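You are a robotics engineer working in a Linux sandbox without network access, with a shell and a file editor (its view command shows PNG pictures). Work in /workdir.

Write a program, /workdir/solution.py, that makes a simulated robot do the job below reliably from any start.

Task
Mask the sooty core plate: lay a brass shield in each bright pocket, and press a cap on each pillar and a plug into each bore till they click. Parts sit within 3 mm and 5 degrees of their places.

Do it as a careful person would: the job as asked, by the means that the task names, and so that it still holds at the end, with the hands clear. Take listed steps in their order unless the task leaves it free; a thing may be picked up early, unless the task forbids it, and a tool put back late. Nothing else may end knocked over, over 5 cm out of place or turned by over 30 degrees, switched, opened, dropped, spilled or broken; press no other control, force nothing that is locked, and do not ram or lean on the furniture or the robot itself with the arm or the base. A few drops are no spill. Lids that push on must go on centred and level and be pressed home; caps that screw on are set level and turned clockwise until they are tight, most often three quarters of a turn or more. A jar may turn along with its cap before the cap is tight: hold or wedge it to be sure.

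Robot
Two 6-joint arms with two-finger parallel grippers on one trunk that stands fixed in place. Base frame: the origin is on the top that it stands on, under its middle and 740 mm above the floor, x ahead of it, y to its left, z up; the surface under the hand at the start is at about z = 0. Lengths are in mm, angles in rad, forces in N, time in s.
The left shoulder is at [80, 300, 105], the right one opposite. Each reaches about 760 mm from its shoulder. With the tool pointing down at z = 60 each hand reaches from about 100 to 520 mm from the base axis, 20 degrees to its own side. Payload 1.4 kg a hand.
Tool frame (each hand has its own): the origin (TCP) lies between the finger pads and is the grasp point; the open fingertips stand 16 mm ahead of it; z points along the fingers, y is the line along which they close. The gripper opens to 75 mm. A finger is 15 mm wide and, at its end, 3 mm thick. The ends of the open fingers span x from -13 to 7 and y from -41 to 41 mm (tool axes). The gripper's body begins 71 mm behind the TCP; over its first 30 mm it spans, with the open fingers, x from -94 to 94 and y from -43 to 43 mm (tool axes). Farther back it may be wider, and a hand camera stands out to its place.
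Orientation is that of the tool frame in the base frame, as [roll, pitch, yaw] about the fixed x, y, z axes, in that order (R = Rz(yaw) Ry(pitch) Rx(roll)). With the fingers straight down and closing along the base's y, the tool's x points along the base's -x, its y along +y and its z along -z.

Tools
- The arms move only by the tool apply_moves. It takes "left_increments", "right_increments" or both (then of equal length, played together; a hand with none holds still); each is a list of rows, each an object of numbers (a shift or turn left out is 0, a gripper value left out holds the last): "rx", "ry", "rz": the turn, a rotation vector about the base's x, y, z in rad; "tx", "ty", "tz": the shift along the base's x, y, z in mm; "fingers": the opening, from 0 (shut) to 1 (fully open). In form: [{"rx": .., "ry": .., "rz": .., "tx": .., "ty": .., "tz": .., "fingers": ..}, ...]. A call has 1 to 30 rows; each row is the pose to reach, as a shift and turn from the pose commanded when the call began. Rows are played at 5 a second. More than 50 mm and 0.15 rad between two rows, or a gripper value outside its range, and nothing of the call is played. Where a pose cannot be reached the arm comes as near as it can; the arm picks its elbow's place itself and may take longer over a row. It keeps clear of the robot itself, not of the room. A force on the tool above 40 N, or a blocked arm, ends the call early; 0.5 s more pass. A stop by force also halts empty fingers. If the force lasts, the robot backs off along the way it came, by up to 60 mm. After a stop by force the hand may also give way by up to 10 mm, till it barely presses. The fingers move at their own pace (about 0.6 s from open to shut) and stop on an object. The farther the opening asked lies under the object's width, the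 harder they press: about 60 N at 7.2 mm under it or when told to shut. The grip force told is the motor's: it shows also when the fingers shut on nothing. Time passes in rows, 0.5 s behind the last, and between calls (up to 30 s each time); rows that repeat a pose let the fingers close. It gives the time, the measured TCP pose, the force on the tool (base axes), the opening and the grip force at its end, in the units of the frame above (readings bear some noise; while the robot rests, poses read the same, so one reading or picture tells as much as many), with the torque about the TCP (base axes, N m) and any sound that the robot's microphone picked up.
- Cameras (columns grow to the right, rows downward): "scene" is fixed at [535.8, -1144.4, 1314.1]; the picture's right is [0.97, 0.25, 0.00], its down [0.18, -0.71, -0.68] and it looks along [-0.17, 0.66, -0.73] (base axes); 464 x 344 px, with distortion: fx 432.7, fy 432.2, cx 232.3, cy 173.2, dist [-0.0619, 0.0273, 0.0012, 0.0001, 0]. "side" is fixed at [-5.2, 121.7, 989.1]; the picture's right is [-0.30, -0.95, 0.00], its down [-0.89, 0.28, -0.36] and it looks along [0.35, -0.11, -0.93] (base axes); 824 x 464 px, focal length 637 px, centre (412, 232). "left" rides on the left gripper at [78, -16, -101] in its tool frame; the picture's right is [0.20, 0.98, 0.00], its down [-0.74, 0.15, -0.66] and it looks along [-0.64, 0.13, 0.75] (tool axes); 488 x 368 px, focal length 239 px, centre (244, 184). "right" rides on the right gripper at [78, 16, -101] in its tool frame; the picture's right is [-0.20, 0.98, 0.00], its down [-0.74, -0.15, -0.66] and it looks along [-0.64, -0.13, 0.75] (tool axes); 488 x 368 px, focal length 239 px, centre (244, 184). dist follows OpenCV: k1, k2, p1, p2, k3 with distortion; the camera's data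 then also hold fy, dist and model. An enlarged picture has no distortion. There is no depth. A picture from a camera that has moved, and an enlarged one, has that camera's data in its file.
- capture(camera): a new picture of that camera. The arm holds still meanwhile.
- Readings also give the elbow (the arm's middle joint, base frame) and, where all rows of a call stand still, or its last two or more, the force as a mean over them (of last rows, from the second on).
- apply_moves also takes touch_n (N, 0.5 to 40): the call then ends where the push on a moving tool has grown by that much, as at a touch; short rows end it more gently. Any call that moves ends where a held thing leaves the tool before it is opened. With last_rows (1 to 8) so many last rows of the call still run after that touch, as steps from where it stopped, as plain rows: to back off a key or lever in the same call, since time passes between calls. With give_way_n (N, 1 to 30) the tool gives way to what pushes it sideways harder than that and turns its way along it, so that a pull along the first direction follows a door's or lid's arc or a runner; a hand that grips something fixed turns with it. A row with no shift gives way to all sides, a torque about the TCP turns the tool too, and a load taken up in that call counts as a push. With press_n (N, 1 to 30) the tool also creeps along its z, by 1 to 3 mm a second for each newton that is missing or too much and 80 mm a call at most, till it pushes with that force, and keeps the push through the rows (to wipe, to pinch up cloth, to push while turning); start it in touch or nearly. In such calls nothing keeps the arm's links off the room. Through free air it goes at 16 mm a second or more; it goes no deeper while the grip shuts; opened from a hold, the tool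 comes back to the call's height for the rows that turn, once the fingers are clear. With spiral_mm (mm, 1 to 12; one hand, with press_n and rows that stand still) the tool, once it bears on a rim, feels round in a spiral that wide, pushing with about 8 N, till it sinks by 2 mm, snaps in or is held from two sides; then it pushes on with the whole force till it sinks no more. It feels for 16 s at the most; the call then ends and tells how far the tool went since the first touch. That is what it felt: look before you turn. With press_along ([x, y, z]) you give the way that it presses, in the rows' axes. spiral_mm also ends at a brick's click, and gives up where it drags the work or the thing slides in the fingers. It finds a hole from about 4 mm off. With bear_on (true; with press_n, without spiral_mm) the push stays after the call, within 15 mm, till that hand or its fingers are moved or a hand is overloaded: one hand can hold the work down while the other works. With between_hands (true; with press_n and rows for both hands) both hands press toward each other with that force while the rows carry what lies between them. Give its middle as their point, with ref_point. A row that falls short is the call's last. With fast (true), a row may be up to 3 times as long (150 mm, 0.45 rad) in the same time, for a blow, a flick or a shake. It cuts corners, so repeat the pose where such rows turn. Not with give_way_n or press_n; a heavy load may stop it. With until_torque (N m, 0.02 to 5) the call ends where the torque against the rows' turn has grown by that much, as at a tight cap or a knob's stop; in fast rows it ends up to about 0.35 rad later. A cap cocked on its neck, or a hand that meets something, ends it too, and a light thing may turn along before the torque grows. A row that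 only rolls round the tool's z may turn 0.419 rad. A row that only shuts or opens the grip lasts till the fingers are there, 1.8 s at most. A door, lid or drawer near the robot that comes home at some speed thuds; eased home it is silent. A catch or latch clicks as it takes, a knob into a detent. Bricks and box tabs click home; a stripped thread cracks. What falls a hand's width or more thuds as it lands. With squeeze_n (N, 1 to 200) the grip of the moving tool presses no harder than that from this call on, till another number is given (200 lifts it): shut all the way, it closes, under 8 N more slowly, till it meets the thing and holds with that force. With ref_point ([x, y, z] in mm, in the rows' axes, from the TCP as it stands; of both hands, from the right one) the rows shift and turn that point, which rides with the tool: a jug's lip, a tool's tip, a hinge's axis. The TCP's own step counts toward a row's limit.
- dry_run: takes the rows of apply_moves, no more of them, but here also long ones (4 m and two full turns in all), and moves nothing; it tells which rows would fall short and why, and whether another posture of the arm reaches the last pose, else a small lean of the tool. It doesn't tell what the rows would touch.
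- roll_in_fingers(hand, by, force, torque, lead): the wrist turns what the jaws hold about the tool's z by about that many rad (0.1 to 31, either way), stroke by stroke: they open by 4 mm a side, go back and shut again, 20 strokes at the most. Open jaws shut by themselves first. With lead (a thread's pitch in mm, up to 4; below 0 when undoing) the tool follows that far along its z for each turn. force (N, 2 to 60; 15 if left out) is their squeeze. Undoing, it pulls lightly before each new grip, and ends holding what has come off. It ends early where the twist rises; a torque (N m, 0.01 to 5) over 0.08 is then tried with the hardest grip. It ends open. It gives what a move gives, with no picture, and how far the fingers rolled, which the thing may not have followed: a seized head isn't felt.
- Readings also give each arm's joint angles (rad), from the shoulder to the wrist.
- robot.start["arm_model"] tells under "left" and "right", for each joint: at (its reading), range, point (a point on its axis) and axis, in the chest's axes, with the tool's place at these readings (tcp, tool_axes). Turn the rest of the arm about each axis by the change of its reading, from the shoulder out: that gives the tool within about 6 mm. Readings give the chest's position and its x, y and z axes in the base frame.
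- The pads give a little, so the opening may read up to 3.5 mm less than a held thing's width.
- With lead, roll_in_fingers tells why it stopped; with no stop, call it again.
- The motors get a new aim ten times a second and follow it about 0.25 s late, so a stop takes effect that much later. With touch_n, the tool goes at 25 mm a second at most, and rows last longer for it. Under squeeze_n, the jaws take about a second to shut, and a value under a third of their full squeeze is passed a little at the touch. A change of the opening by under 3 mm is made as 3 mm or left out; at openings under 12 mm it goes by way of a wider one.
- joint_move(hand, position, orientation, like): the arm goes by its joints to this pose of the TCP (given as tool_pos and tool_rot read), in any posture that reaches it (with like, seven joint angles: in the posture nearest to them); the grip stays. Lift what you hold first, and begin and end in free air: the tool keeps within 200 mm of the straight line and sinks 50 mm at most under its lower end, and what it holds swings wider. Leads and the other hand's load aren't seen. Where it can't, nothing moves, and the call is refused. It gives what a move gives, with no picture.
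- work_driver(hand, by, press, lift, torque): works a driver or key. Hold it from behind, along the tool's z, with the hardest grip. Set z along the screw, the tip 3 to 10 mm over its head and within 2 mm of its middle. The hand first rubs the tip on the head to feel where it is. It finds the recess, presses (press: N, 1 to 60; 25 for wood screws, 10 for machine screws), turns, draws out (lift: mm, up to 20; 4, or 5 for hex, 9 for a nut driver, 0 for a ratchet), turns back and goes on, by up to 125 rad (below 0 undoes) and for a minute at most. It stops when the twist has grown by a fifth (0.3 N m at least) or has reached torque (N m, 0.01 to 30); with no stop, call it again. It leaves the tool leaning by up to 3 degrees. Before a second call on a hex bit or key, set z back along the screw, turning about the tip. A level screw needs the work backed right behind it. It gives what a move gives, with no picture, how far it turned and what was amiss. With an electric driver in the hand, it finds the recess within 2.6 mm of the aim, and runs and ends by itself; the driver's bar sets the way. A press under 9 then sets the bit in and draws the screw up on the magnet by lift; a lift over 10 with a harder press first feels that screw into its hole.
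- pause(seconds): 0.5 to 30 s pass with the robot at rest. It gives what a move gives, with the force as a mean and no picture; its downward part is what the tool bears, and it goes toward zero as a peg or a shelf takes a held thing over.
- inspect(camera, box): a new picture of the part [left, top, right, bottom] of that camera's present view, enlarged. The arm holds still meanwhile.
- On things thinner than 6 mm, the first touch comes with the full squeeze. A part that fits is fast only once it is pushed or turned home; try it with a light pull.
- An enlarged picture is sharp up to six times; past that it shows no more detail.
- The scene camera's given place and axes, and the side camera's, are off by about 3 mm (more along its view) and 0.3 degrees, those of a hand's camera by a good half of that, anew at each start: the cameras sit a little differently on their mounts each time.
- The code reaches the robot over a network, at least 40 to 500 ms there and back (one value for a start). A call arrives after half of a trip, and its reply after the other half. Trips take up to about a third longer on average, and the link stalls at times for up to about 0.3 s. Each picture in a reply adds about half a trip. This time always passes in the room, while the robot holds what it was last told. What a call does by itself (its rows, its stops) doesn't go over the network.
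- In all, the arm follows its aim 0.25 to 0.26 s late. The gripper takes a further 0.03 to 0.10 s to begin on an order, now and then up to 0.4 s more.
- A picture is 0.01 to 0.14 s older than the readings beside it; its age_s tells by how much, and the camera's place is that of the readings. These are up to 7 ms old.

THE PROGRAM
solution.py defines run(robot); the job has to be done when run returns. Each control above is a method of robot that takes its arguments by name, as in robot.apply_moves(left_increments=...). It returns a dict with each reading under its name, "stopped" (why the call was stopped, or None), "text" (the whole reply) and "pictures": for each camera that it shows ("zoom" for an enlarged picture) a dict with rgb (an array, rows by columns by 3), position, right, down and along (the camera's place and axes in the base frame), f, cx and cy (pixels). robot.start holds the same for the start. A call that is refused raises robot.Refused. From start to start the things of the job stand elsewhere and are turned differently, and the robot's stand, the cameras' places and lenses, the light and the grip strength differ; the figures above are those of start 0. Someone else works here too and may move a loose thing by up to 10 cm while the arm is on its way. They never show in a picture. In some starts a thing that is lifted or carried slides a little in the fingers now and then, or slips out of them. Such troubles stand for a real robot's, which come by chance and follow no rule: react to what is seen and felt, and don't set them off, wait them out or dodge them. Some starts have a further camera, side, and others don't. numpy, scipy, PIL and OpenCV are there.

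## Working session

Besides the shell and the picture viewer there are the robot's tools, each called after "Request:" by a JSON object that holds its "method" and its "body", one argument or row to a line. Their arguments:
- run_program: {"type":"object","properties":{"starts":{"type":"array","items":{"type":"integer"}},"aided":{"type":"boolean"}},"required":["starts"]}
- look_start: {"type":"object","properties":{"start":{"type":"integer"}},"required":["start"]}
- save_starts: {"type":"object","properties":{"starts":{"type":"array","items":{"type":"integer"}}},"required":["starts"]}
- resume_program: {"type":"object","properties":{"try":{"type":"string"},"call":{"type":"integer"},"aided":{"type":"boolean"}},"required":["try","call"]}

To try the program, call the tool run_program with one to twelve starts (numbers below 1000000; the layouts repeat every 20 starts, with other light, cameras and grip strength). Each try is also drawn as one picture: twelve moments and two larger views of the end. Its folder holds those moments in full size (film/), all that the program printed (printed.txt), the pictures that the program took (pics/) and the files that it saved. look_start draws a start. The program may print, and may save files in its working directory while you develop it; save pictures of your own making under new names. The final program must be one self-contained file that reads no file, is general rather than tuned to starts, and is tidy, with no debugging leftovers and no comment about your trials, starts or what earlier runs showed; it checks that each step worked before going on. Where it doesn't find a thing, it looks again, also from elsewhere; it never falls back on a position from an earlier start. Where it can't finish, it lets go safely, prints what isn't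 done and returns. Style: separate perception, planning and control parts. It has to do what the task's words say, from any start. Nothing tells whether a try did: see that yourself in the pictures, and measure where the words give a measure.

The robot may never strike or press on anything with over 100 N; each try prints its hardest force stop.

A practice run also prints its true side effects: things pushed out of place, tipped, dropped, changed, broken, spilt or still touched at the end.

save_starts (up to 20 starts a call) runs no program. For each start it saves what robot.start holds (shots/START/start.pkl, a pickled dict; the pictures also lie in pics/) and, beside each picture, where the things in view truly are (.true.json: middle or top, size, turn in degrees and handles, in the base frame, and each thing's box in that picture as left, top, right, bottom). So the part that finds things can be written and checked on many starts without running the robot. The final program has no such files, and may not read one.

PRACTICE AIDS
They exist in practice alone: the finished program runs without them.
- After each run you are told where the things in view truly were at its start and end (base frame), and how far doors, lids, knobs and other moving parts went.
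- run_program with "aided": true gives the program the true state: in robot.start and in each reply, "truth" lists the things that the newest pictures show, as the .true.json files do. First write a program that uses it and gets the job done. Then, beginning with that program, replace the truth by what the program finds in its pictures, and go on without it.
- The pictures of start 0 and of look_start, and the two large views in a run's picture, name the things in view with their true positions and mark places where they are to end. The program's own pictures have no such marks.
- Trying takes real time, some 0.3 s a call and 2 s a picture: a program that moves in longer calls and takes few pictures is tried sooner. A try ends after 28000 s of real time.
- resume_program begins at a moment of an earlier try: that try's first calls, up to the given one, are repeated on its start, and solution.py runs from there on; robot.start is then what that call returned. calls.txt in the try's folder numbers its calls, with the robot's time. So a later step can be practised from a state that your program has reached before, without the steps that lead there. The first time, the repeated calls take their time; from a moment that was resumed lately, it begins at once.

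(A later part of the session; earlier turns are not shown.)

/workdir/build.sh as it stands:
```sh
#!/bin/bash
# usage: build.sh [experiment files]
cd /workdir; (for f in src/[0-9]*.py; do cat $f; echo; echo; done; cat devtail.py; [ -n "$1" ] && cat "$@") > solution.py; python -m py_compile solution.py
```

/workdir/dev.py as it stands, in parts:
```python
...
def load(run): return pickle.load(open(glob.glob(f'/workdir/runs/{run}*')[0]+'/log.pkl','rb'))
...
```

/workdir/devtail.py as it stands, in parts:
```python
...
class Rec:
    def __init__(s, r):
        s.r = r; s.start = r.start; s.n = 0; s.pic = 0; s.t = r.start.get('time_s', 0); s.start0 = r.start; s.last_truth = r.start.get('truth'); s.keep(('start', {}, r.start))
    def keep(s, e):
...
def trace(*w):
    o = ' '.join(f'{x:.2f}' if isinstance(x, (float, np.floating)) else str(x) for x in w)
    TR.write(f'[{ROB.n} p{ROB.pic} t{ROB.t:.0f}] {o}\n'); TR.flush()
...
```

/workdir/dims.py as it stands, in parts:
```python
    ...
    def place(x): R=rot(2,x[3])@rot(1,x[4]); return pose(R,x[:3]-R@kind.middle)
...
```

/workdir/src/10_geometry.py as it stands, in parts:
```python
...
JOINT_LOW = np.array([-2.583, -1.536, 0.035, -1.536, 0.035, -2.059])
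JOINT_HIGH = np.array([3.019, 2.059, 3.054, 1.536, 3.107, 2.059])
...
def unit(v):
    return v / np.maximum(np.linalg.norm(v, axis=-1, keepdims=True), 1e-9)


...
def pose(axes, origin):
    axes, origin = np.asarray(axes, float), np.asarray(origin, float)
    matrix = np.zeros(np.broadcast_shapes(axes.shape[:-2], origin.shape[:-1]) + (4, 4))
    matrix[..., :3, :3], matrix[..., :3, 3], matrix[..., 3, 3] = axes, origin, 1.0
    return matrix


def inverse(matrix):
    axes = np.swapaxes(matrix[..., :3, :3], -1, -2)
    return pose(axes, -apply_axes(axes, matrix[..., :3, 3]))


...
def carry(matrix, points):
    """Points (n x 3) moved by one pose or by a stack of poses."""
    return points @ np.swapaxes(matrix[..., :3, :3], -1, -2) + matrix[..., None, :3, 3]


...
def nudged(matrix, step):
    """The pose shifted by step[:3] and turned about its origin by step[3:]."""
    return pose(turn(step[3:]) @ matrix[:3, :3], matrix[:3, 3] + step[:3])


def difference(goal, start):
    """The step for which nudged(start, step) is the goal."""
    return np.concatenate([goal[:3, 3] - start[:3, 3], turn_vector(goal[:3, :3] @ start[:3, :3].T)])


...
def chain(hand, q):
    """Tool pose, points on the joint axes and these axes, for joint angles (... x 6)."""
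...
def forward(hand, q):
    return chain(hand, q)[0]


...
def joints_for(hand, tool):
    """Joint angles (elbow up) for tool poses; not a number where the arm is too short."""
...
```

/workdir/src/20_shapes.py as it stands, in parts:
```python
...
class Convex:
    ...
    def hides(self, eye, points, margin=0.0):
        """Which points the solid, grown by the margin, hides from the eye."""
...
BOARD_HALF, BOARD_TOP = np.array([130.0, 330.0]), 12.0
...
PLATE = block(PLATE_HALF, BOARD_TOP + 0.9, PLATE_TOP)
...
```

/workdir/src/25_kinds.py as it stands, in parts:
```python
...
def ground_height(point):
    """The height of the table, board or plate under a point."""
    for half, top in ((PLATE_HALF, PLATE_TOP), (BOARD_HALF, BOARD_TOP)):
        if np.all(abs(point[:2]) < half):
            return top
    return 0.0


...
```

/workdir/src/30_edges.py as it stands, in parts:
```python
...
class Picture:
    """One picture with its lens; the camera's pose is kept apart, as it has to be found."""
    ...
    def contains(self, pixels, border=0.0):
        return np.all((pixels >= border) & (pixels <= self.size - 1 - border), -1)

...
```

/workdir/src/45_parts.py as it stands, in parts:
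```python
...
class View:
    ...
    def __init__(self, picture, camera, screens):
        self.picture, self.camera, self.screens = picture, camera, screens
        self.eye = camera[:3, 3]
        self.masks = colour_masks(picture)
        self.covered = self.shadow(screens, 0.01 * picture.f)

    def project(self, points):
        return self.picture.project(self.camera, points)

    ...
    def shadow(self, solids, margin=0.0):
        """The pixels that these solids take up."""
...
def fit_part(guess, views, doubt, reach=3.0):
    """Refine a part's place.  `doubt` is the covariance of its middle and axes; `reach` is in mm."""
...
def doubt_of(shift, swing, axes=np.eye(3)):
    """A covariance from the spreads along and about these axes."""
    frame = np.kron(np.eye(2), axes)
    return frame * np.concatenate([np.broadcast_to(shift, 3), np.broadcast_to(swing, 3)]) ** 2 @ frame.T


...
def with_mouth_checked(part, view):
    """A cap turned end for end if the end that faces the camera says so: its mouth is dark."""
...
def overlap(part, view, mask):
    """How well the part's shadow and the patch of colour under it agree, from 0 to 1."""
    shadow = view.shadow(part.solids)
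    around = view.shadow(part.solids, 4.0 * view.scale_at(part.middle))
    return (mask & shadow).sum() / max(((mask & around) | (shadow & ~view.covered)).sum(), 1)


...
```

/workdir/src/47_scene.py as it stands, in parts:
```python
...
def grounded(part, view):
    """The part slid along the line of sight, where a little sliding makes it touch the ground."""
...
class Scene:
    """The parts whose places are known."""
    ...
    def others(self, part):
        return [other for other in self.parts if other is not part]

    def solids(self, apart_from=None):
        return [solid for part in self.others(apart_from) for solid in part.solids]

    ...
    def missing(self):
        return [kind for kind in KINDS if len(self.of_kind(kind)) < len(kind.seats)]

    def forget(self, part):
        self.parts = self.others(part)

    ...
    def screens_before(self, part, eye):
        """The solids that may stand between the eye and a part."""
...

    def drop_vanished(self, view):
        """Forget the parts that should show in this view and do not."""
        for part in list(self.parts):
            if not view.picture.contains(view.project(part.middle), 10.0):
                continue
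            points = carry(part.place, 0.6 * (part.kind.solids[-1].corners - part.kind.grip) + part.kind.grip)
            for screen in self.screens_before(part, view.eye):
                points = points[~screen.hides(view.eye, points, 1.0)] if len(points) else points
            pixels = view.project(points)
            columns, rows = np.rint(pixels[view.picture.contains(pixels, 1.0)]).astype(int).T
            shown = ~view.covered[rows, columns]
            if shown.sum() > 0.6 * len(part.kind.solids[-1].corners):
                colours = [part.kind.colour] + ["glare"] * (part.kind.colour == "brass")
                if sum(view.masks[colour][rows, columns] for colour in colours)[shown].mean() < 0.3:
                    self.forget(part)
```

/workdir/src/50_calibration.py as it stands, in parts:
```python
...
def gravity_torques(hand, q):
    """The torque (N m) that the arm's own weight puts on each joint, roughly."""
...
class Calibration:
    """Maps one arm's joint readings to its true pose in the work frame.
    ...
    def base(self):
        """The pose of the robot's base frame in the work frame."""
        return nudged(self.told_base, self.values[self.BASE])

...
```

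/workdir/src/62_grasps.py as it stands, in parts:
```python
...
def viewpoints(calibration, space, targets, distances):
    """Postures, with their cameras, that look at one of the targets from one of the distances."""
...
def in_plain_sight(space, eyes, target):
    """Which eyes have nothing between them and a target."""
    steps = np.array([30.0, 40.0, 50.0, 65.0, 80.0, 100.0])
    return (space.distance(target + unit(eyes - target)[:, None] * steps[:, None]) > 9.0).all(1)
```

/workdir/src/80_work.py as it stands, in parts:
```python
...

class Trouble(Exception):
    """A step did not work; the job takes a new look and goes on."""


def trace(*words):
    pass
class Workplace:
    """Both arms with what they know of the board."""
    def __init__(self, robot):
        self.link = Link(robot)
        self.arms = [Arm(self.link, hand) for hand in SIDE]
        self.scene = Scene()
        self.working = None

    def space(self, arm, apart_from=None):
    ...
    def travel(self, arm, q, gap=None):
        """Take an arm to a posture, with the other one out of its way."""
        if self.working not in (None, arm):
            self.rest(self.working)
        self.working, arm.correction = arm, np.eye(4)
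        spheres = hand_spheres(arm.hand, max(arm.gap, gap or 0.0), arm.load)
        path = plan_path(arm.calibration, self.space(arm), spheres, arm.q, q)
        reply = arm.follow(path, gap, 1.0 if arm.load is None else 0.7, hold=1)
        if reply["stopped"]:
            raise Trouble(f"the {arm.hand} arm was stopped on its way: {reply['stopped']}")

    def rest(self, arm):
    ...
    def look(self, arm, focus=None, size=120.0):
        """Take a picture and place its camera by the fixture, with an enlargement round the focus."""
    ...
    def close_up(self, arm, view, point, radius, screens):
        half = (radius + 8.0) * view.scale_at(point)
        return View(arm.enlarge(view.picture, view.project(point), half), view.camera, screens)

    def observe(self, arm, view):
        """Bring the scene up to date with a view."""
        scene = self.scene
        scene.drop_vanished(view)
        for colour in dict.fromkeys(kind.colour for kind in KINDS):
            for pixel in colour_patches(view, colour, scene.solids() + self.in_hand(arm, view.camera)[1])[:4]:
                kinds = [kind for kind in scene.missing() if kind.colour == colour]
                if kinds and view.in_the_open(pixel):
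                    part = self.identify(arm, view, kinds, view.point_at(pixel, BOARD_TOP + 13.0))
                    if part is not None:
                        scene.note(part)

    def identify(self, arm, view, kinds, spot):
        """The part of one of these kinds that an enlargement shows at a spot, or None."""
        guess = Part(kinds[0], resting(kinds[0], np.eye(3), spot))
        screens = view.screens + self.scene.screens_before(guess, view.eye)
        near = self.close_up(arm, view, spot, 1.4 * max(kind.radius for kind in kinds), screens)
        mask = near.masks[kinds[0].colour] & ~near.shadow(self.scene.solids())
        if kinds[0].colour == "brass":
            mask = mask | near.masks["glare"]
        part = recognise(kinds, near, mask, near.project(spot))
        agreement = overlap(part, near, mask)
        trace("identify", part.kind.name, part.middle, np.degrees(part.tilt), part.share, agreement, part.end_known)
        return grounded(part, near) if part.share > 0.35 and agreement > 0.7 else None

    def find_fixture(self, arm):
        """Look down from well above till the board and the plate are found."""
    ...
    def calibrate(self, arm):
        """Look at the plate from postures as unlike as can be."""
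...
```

```bash
cd /workdir && cat > src/70_arm.py <<'E'
# ----------------------------------------------------------------------------
# Control: one arm with its gripper and its camera
# ----------------------------------------------------------------------------

FULL_GAP = 75.0


class Trouble(Exception):
    """A step did not work; the job takes a new look and goes on."""


class Link:
    """The robot's controls, with the newest readings."""

    def __init__(self, robot):
        self.robot, self.readings = robot, robot.start

    def call(self, control, **arguments):
        try:
            reply = getattr(self.robot, control)(**arguments)
        except self.robot.Refused as refusal:
            raise Trouble(f"{control} was refused: {refusal}") from refusal
        if "left_tool_pos" in reply:
            self.readings = reply
        return reply


class Arm:
    """Moves an arm joint by joint.  Each joint is a spring toward its aim, with friction and play."""

    STIFFNESS = np.array([80.0, 80.0, 80.0, 10.0, 10.0, 10.0]) * 1e3
    # How far an aim has to lead (rad) before its joint moves: without load, and for each N m.
    FRICTION = np.array([4.0, 3.0, 7.0, 8.5, 8.5, 6.5]) * 1e-3
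    FRICTION_BY_LOAD = np.array([0.0, 1.3, 0.0, 0.0, 0.0, 0.0]) * 1e-3
    BACKLASH = 4.6e-3

    def __init__(self, link, hand):
        self.link, self.hand = link, hand
        self.aim, self.play = None, np.zeros(6)
        camera = Picture(link.readings["pictures"][hand]).told_pose
        self.calibration = Calibration(hand, inverse(self.read_pose) @ camera, np.eye(4))
        self.correction = np.eye(4)
        self.load, self.cast = None, np.zeros(2)

    def read(self, name):
        return self.link.readings[f"{self.hand}_{name}"]

    @property
    def read_pose(self):
        return pose(Rotation.from_euler("xyz", self.read("tool_rot")).as_matrix(), self.read("tool_pos"))

    @property
    def q(self):
        q = joints_for(self.hand, self.read_pose)
        return np.delete(self.read("joint angles"), 2) if np.isnan(q).any() else q

    @property
    def gap(self):
        return self.read("finger_gap")

    @property
    def tool(self):
        """Where the tool truly is, in the work frame."""
        return self.correction @ self.calibration.tool(self.q, self.play)

    @property
    def held(self):
        """The load, placed in the work frame."""
        return replace(self.load, place=self.tool @ self.load.place)

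    def readings_for(self, tool):
        goal = inverse(self.correction) @ tool
        ahead = self.calibration.readings_for(goal, self.play) - self.q
        return self.calibration.readings_for(goal, np.clip(self.play + 2 * ahead / self.BACKLASH, -1.0, 1.0))

    def friction(self, q):
        return self.FRICTION + self.FRICTION_BY_LOAD * abs(gravity_torques(self.hand, q))

    def rates(self, point):
        """How a point of the hand (tool frame) shifts and turns in the work frame with each joint."""
        tool, points, axes = chain(self.hand, self.q)
        rates = np.concatenate([np.cross(axes, carry(tool, point[None]) - points), axes], 1).T
        return np.kron(np.eye(2), self.calibration.base[:3, :3]) @ rates

    def anchor(self):
        """Command the present pose outright, so that the aim from which rows count is known."""
        aim = self.q
        tool = forward(self.hand, aim)
        self.link.call("joint_move", hand=self.hand, position=tool[:3, 3].tolist(),
                       orientation=Rotation.from_matrix(tool[:3, :3]).as_euler("xyz").tolist(),
                       like=list(self.read("joint angles")))
        self.aim = aim

    def spaced(self, start, end, pace):
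        """Joint angles from start (left out) to end, close enough together for rows."""
        count = 1
        while True:
            steps = np.linspace(start, end, count + 1)
            poses = forward(self.hand, steps)
            sizes = np.array([difference(b, a) for a, b in zip(poses, poses[1:])]).reshape(-1, 2, 3)
            excess = (np.linalg.norm(sizes, axis=2) / (45.0 * pace, 0.13 * pace)).max()
            if not excess > 1.0:
                return steps[1:]
            count = int(np.ceil(count * excess))

    def send(self, corners, gap=None, pace=1.0, hold=0, **options):
        """Lead the joints' aims through these corners."""
        if self.aim is None:
            self.anchor()
        corners = [self.aim, *np.clip(corners, JOINT_LOW + 0.005, JOINT_HIGH - 0.005)]
        aims = np.vstack([self.spaced(a, b, pace) for a, b in zip(corners, corners[1:])] + corners[-1:] * hold)
        fingers = {} if gap is None else {"fingers": float(np.clip(gap / FULL_GAP, 0.0, 1.0))}
        for first in range(0, len(aims), 30):
            start, batch = forward(self.hand, self.aim), aims[first:first + 30]
            rows = [dict(zip(("tx", "ty", "tz", "rx", "ry", "rz"), difference(aim, start).tolist()), **fingers)
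                    for aim in forward(self.hand, batch)]
            reply = self.link.call("apply_moves", **{f"{self.hand}_increments": rows}, **options)
            if reply["stopped"]:
                self.aim = self.q if "now the measured one" in reply["stopped"] else None
                raise Trouble(f"the {self.hand} arm {reply['stopped']}")
            self.aim = batch[-1]
        return reply

    def follow(self, corners, gap=None, pace=1.0, hold=0, lead=1.0):
        """Move through these joint readings, each aim leading by so many times its joint's friction."""
        before = last = self.q
        aims, sense = [], None
        for corner in corners:
            if np.isnan(corner).any():
                raise Trouble(f"the {self.hand} arm cannot reach there")
            if abs(corner - last).max() < 1e-5:
                continue
            new = np.clip((corner - last) / 7e-4, -1.0, 1.0)
            if abs(corner - last).max() > 0.02 and (sense is None or abs(new - sense).max() > 0.5):
                aims.append(last + lead * new * self.friction(last))
            aims.append(corner + lead * new * self.friction(corner))
            self.play = np.clip(self.play + 2 * (last - before) / self.BACKLASH, -1.0, 1.0)
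            before, last, sense = last, corner, new
        reply = self.send(aims or [last], gap, pace, hold)
        self.play = np.clip(self.play + 2 * (self.q - before) / self.BACKLASH, -1.0, 1.0)
        return reply

    def glide(self, goal, gap=None, pace=0.25):
        """Move the tool along a straight line."""
        start = self.tool
        step = difference(goal, start)
        count = int(np.linalg.norm(step[:3]) / (40.0 * pace) + np.linalg.norm(step[3:]) / 0.1) + 1
        corners = np.array([self.readings_for(nudged(start, step * (i + 1) / count)) for i in range(count)])
        corners = np.clip(corners[~np.isnan(corners).any(1)], JOINT_LOW + 0.02, JOINT_HIGH - 0.02)
        return self.follow(corners, gap, max(pace, 0.5), hold=1)

    def home_in(self, goal, point, tolerance, swing=(0.02, 0.02, 0.03), tries=12):
        """Bring a point of the hand (tool frame) to where the goal pose puts it; tolerances are per axis."""
        at = pose(np.eye(3), point)
        tolerance = np.concatenate([np.broadcast_to(tolerance, 3), swing])
        lead = 0.8
        for _ in range(tries):
            miss = difference(goal @ at, self.tool @ at) / tolerance
            if max(np.linalg.norm(miss[:2]), *abs(miss[2:])) < 1.0:
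                return True
            before, step = self.q, self.small_step(self.rates(point) / tolerance[:, None], miss)
            self.follow([before + step], lead=lead)
            lead = min(lead + 0.15, 1.3) if (self.q - before) @ step < 0.4 * step @ step else 0.8
        return False

    @staticmethod
    def small_step(rates, miss):
        """Joint changes that mend a small miss.  Every joint that moves adds scatter, so few are used."""
        best = (np.inf, None)
        for used in list(np.ndindex(*6 * [2]))[1:]:
            chosen = rates * used
            step = np.linalg.solve(chosen.T @ chosen + np.eye(6) / 0.04**2, chosen.T @ miss)
            cost = np.sum((miss - rates @ step) ** 2) + np.sum((chosen * 1e-3) ** 2) + np.sum((step / 0.04) ** 2)
            if cost < best[0]:
                best = (cost, step)
        return best[1]

    def push(self, point, force):
        """Exert a force (N, work frame) at a point of the hand (tool frame) until the next move."""
        q, rates = self.q, self.rates(point)
        motion = np.linalg.lstsq(rates, np.concatenate([unit(force), np.zeros(3)]), rcond=None)[0]
        lead = rates[:3].T @ force / self.STIFFNESS + np.tanh(motion / 1e-3) * self.friction(q)
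        return self.send([q + lead], pace=0.15, hold=2)

    def relax(self):
        """Take all push off the joints."""
        return self.send([self.q], pace=0.4, hold=1)

    def set_fingers(self, gap, **options):
        return self.send([self.q], gap, hold=1, **options)

    def capture(self):
        return Picture(self.link.call("capture", camera=self.hand)["pictures"][self.hand], self.cast)

    def enlarge(self, wide, pixel, half):
        """An enlarged picture round a pixel; `half` is half its height in the wide picture's pixels."""
        half = np.clip(half, wide.size[1] / 12, wide.size[1] / 2.2) * wide.size / wide.size[1]
        middle = np.clip(pixel + 0.5, half, wide.size - half)
        box = [float(value) for value in (*(middle - half), *(middle + half))]
        return Picture(self.link.call("inspect", camera=self.hand, box=box)["pictures"]["zoom"], self.cast)
E
python - <<'E'
import re
p='/workdir/src/47_scene.py'
s=open(p).read()
s+='''

class Coverage:
    """How much a look at each spot on and round the board is worth while a part is missing."""

    def __init__(self):
        grid = np.stack(np.meshgrid(np.arange(-300, 301, 25.0), np.arange(-400, 401, 25.0)), -1).reshape(-1, 2)
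        self.spots = np.array([(*spot, ground_height(spot) + 12.0) for spot in grid])
        self.usual = np.exp(-np.linalg.norm(np.maximum(abs(grid) - BOARD_HALF, 0.0), axis=1) / 45.0)
        self.worth = self.usual.copy()

    def lost_near(self, point):
        self.worth = self.usual * 0.5 + 4.0 * np.exp(-np.linalg.norm(self.spots[:, :2] - point[:2], axis=1) / 60.0)

    def shown(self, view, camera):
        """The spots that a camera like the view's shows well from this pose."""
        pixels = view.picture.project(camera, self.spots)
        sight = camera[:3, 3] - self.spots
        shown = view.picture.contains(pixels, 20.0) & (unit(sight)[:, 2] > 0.45) & (sight @ camera[:3, 2] < 0.0)
        shown &= (np.linalg.norm(sight, axis=1) < 480.0) & ~PLATE.hides(camera[:3, 3], self.spots)
        columns, rows = np.rint(pixels * shown[:, None]).astype(int).T
        return shown & ~view.near_covered[rows, columns]

    def note(self, view):
        self.worth[self.shown(view, view.camera)] *= 0.15

    def best_spots(self, count):
        """The middles of the regions that are most worth a look."""
        nearness = np.exp(-np.sum((self.spots[:, None, :2] - self.spots[:, :2]) ** 2, 2) / 90.0**2)
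        worth, chosen = self.worth, []
        for _ in range(count):
            chosen.append(np.argmax(nearness @ worth))
            worth = worth * (1.0 - nearness[chosen[-1]])
        return self.spots[chosen]
'''
open(p,'w').write(s)
p='/workdir/src/45_parts.py'
s=open(p).read()
s=s.replace('''        self.covered = self.shadow(screens, 0.01 * picture.f)
''','''        self.covered = self.shadow(screens, 0.01 * picture.f)
        self.near_covered = self.shadow(screens, 0.07 * picture.f)
''')
open(p,'w').write(s)
p='/workdir/src/80_work.py'
s=open(p).read()
s=s.replace('''class Trouble(Exception):
    """A step did not work; the job takes a new look and goes on."""


''','')
s=s.replace('''        self.scene = Scene()
        self.working = None
''','''        self.scene, self.coverage = Scene(), Coverage()
        self.working, self.last_views = None, {}
''')
s=s.replace('''        reply = arm.follow(path, gap, 1.0 if arm.load is None else 0.7, hold=1)
        if reply["stopped"]:
            raise Trouble(f"the {arm.hand} arm was stopped on its way: {reply['stopped']}")
''','''        arm.follow(path, gap, 0.9 if arm.load is None else 0.6, hold=1)
        trace("travel", arm.hand, 1e3 * (arm.q - q))
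''')
s=s.replace('''        scene.drop_vanished(view)
''','''        scene.drop_vanished(view)
        self.coverage.note(view)
        self.last_views[arm] = view
''')
s+='''
    def look_round(self):
        """Take one look at where missing parts are most likely to be."""
        coverage, choices = self.coverage, []
        for arm in self.arms:
            q, cameras = viewpoints(arm.calibration, self.space(arm), coverage.best_spots(3), (300.0,))
            for posture, camera in list(zip(q, cameras))[::2]:
                worth = coverage.worth[coverage.shown(self.last_views[arm], camera)].sum()
                choices.append((worth / (1.0 + 0.15 * (arm is not self.working) + 0.1 * abs(posture - arm.q).max()), arm, posture))
        if not choices:
            coverage.worth *= coverage.usual
            return
        _, arm, q = max(choices, key=lambda choice: choice[0])
        self.travel(arm, q, 0.0)
        self.observe(arm, self.look(arm))

    def go_and_view(self, part, merit):
        """Take a camera to the best viewpoint near a part; `merit` rates directions from the part."""
        choices = []
        for arm in self.arms:
            space = self.space(arm, part)
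            q, cameras = viewpoints(arm.calibration, self.space(arm), [part.middle], (190.0, 250.0, 320.0))
            if len(q):
                sight = cameras[:, :3, 3] - part.middle
                scores = (merit(unit(sight)) + 2.0 * in_plain_sight(space, cameras[:, :3, 3], part.middle)
                          - np.linalg.norm(sight, axis=1) / 500.0 - 0.1 * abs(q - arm.q).max(1)
                          - 0.3 * (arm is not self.working) + 0.15 * self.chance.random(len(q)))
                choices.append((scores.max(), arm, q[np.argmax(scores)]))
        if not choices:
            raise Trouble(f"no camera gets near the {part.kind.name}")
        _, arm, q = max(choices, key=lambda choice: choice[0])
        self.travel(arm, q, 0.0)
        return arm, self.look(arm)

    def find_again(self, arm, view, part):
        """Fit a known part anew.  If it is not there any more, the scene is brought up to date and None given."""
        screens = view.screens + self.scene.screens_before(part, view.eye)
        near = self.close_up(arm, view, part.middle, part.kind.radius + 4.0, screens)
        found = fit_part(part, [near], doubt_of(4.0, 0.15), 4.0)
        agreement = overlap(found, near, self.scene.mask_for(part, near))
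        trace("again", part.kind.name, found.middle - part.middle, np.degrees(found.tilt), found.share, agreement)
        self.scene.forget(part)
        if found.share > 0.35 and agreement > 0.75:
            found = grounded(with_mouth_checked(found, near) if part.kind.mouth else found, near)
            self.scene.note(found)
            return found
        self.coverage.lost_near(part.middle)
        self.observe(arm, view)
        return None

    def tell_ends_apart(self, part):
        """Look along a cap to see at which end its mouth is."""
        arm, view = self.go_and_view(part, lambda sight: 3.0 * np.minimum(abs(sight @ part.place[:3, 2]), 0.7))
        self.find_again(arm, view, part)
'''
s=s.replace('''        self.working, self.last_views = None, {}
''','''        self.working, self.last_views = None, {}
        self.chance = np.random.default_rng(0)
''')
s=s.replace('''        mask = near.masks[kinds[0].colour] & ~near.shadow(self.scene.solids())
        if kinds[0].colour == "brass":
            mask = mask | near.masks["glare"]
''','''        mask = self.scene.mask_for(guess, near)
''')
open(p,'w').write(s)
p='/workdir/src/47_scene.py'
s=open(p).read()
s=s.replace('''    def drop_vanished(self, view):''','''    def mask_for(self, part, view):
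        """Where a part's colour shows in a view, other than on parts of the same colour."""
        colour = part.kind.colour
        mask = view.masks[colour] | (view.masks["glare"] & (colour == "brass"))
        alike = [solid for other in self.others(part) if other.kind.colour == colour for solid in other.solids]
        return mask & ~(view.shadow(alike, 1.0) & ~view.shadow(part.solids))

    def drop_vanished(self, view):''')
open(p,'w').write(s)
p='/workdir/devtail.py'
s=open(p).read()
s=s.replace("s.r = r; s.start","s.Refused = r.Refused; s.r = r; s.start")
open(p,'w').write(s)
E
cat > x/survey.py <<'E'
def report(w):
    T=ROB.start0.get('truth') or []
    if not T: return
    c=np.array([t for t in T if 'plate' in t['name']][0]['centre'])*[1,1,0]
    worst=0
    for p in w.scene.parts:
        t=min(T,key=lambda t:np.linalg.norm(np.array(t['centre'])-c-p.middle))
        trace(p.kind.name,'|',t['name'],p.middle+c-t['centre'],np.degrees(p.tilt),t.get('tilt'),p.end_known)
        worst=max(worst,np.linalg.norm(p.middle+c-t['centre']))
    print(len(w.scene.parts),[k.name for k in w.scene.missing()],round(worst,1))
def experiment(robot):
    w=Workplace(robot)
    for arm in w.arms:
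        w.find_fixture(arm); w.calibrate(arm)
    for i in range(10):
        if w.scene.missing(): trace('search'); w.look_round()
    for p in list(w.scene.parts):
        if not p.end_known: trace('ends'); w.tell_ends_apart(p)
    report(w)
    pickle.dump(([(p.kind.name,p.place,p.end_known) for p in w.scene.parts],[(a.hand,a.calibration.told_seat,a.calibration.told_base,a.calibration.values) for a in w.arms]),open('scene.pkl','wb'))
E
./build.sh x/survey.py
```

```text
(no output)
```

Request:
{"method": "run_program", "body": {
  "starts": [1,8],
  "aided": true
}}

```text
start 1: the program ran to its end; ended at 49 s after 40 calls; force stops 0; side effects: none; picture: runs/009_start1/film.png
truly, at the start (base frame, mm): oblong shield middle [256.0, -218.0, 25.0], turned -175.0 degrees; round shield middle [365.0, 201.0, 25.0], turned -112.0 degrees; pillar cap middle [427.0, 223.0, 24.0], turned -63.0 degrees; pillar cap middle [520.0, -106.0, 17.0], turned -2.0 degrees; pillar cap middle [278.0, 175.0, 24.0], turned 99.0 degrees; wide pillar cap middle [495.0, -30.0, 29.0], turned -112.0 degrees; large bore plug middle [469.0, -260.0, 27.0], turned -151.0 degrees; large bore plug middle [361.0, 288.0, 27.0], turned -18.0 degrees; small bore plug middle [484.0, 44.0, 22.0], turned 167.0 degrees; small bore plug middle [268.0, -93.0, 22.0], turned -79.0 degrees; blue t-shirt middle [343.0, -521.0, 46.0], its own corners (two of the hem, then the upper outer ends) [[386.0, -423.0, 2.0], [367.0, -455.0, 2.0], [303.0, -424.0, 31.0], [317.0, -425.0, 4.0]], the middle of its top edge [322.0, -580.0, 79.0], 12% lying open; sooty core plate middle [372.0, -20.0, 39.0], turned -90.0 degrees; blue kit board middle [372.0, -20.0, 11.0], turned -90.0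 degrees
truly, at the end (base frame, mm): oblong shield middle [256.0, -218.0, 25.0], turned -175.0 degrees; round shield middle [365.0, 201.0, 25.0], turned -112.0 degrees; pillar cap middle [427.0, 223.0, 24.0], turned -63.0 degrees; pillar cap middle [520.0, -106.0, 17.0], turned -2.0 degrees; pillar cap middle [278.0, 175.0, 24.0], turned 99.0 degrees; wide pillar cap middle [495.0, -30.0, 29.0], turned -112.0 degrees; large bore plug middle [469.0, -260.0, 27.0], turned -151.0 degrees; large bore plug middle [361.0, 288.0, 27.0], turned -18.0 degrees; small bore plug middle [484.0, 44.0, 22.0], turned 167.0 degrees; small bore plug middle [268.0, -93.0, 22.0], turned -79.0 degrees; sooty core plate middle [372.0, -20.0, 39.0], turned -90.0 degrees; blue kit board middle [372.0, -20.0, 11.0], turned -90.0 degrees
10 [] 2.2
cpu 8

start 8: the program ran to its end; ended at 56 s after 40 calls; force stops 0; side effects: none; picture: runs/009_start8/film.png
truly, at the start (base frame, mm): oblong shield middle [262.0, -300.0, 25.0], turned 107.0 degrees; round shield middle [378.0, 285.0, 25.0], turned 162.0 degrees; pillar cap middle [490.0, 286.0, 24.0], turned -137.0 degrees; pillar cap middle [404.0, 118.0, 24.0], turned 170.0 degrees; pillar cap middle [449.0, 270.0, 24.0], turned 179.0 degrees; wide pillar cap middle [544.0, 159.0, 15.0], turned 97.0 degrees; large bore plug middle [468.0, -267.0, 27.0], turned -80.0 degrees; large bore plug middle [280.0, 241.0, 27.0], turned 28.0 degrees; small bore plug middle [531.0, -121.0, 10.0], turned -2.0 degrees; small bore plug middle [376.0, -296.0, 22.0], turned -57.0 degrees; blue t-shirt middle [343.0, -521.0, 46.0], its own corners (two of the hem, then the upper outer ends) [[386.0, -423.0, 2.0],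 [367.0, -455.0, 2.0], [303.0, -424.0, 31.0], [317.0, -425.0, 4.0]], the middle of its top edge [322.0, -580.0, 79.0], 12% lying open; sooty core plate middle [372.0, -20.0, 39.0], turned -90.0 degrees; blue kit board middle [372.0, -20.0, 11.0], turned -90.0 degrees
truly, at the end (base frame, mm): oblong shield middle [262.0, -300.0, 25.0], turned 107.0 degrees; round shield middle [378.0, 285.0, 25.0], turned 162.0 degrees; pillar cap middle [490.0, 286.0, 24.0], turned -137.0 degrees; pillar cap middle [404.0, 118.0, 24.0], turned 170.0 degrees; pillar cap middle [449.0, 270.0, 24.0], turned 179.0 degrees; wide pillar cap middle [544.0, 159.0, 15.0], turned 97.0 degrees; large bore plug middle [468.0, -267.0, 27.0], turned -80.0 degrees; large bore plug middle [280.0, 241.0, 27.0], turned 28.0 degrees; small bore plug middle [531.0, -121.0, 10.0], turned -2.0 degrees; small bore plug middle [376.0, -296.0, 22.0], turned -57.0 degrees; sooty core plate middle [372.0, -20.0, 39.0], turned -90.0 degrees; blue kit board middle [372.0, -20.0, 11.0], turned -90.0 degrees
10 [] 2.6
cpu 8
```

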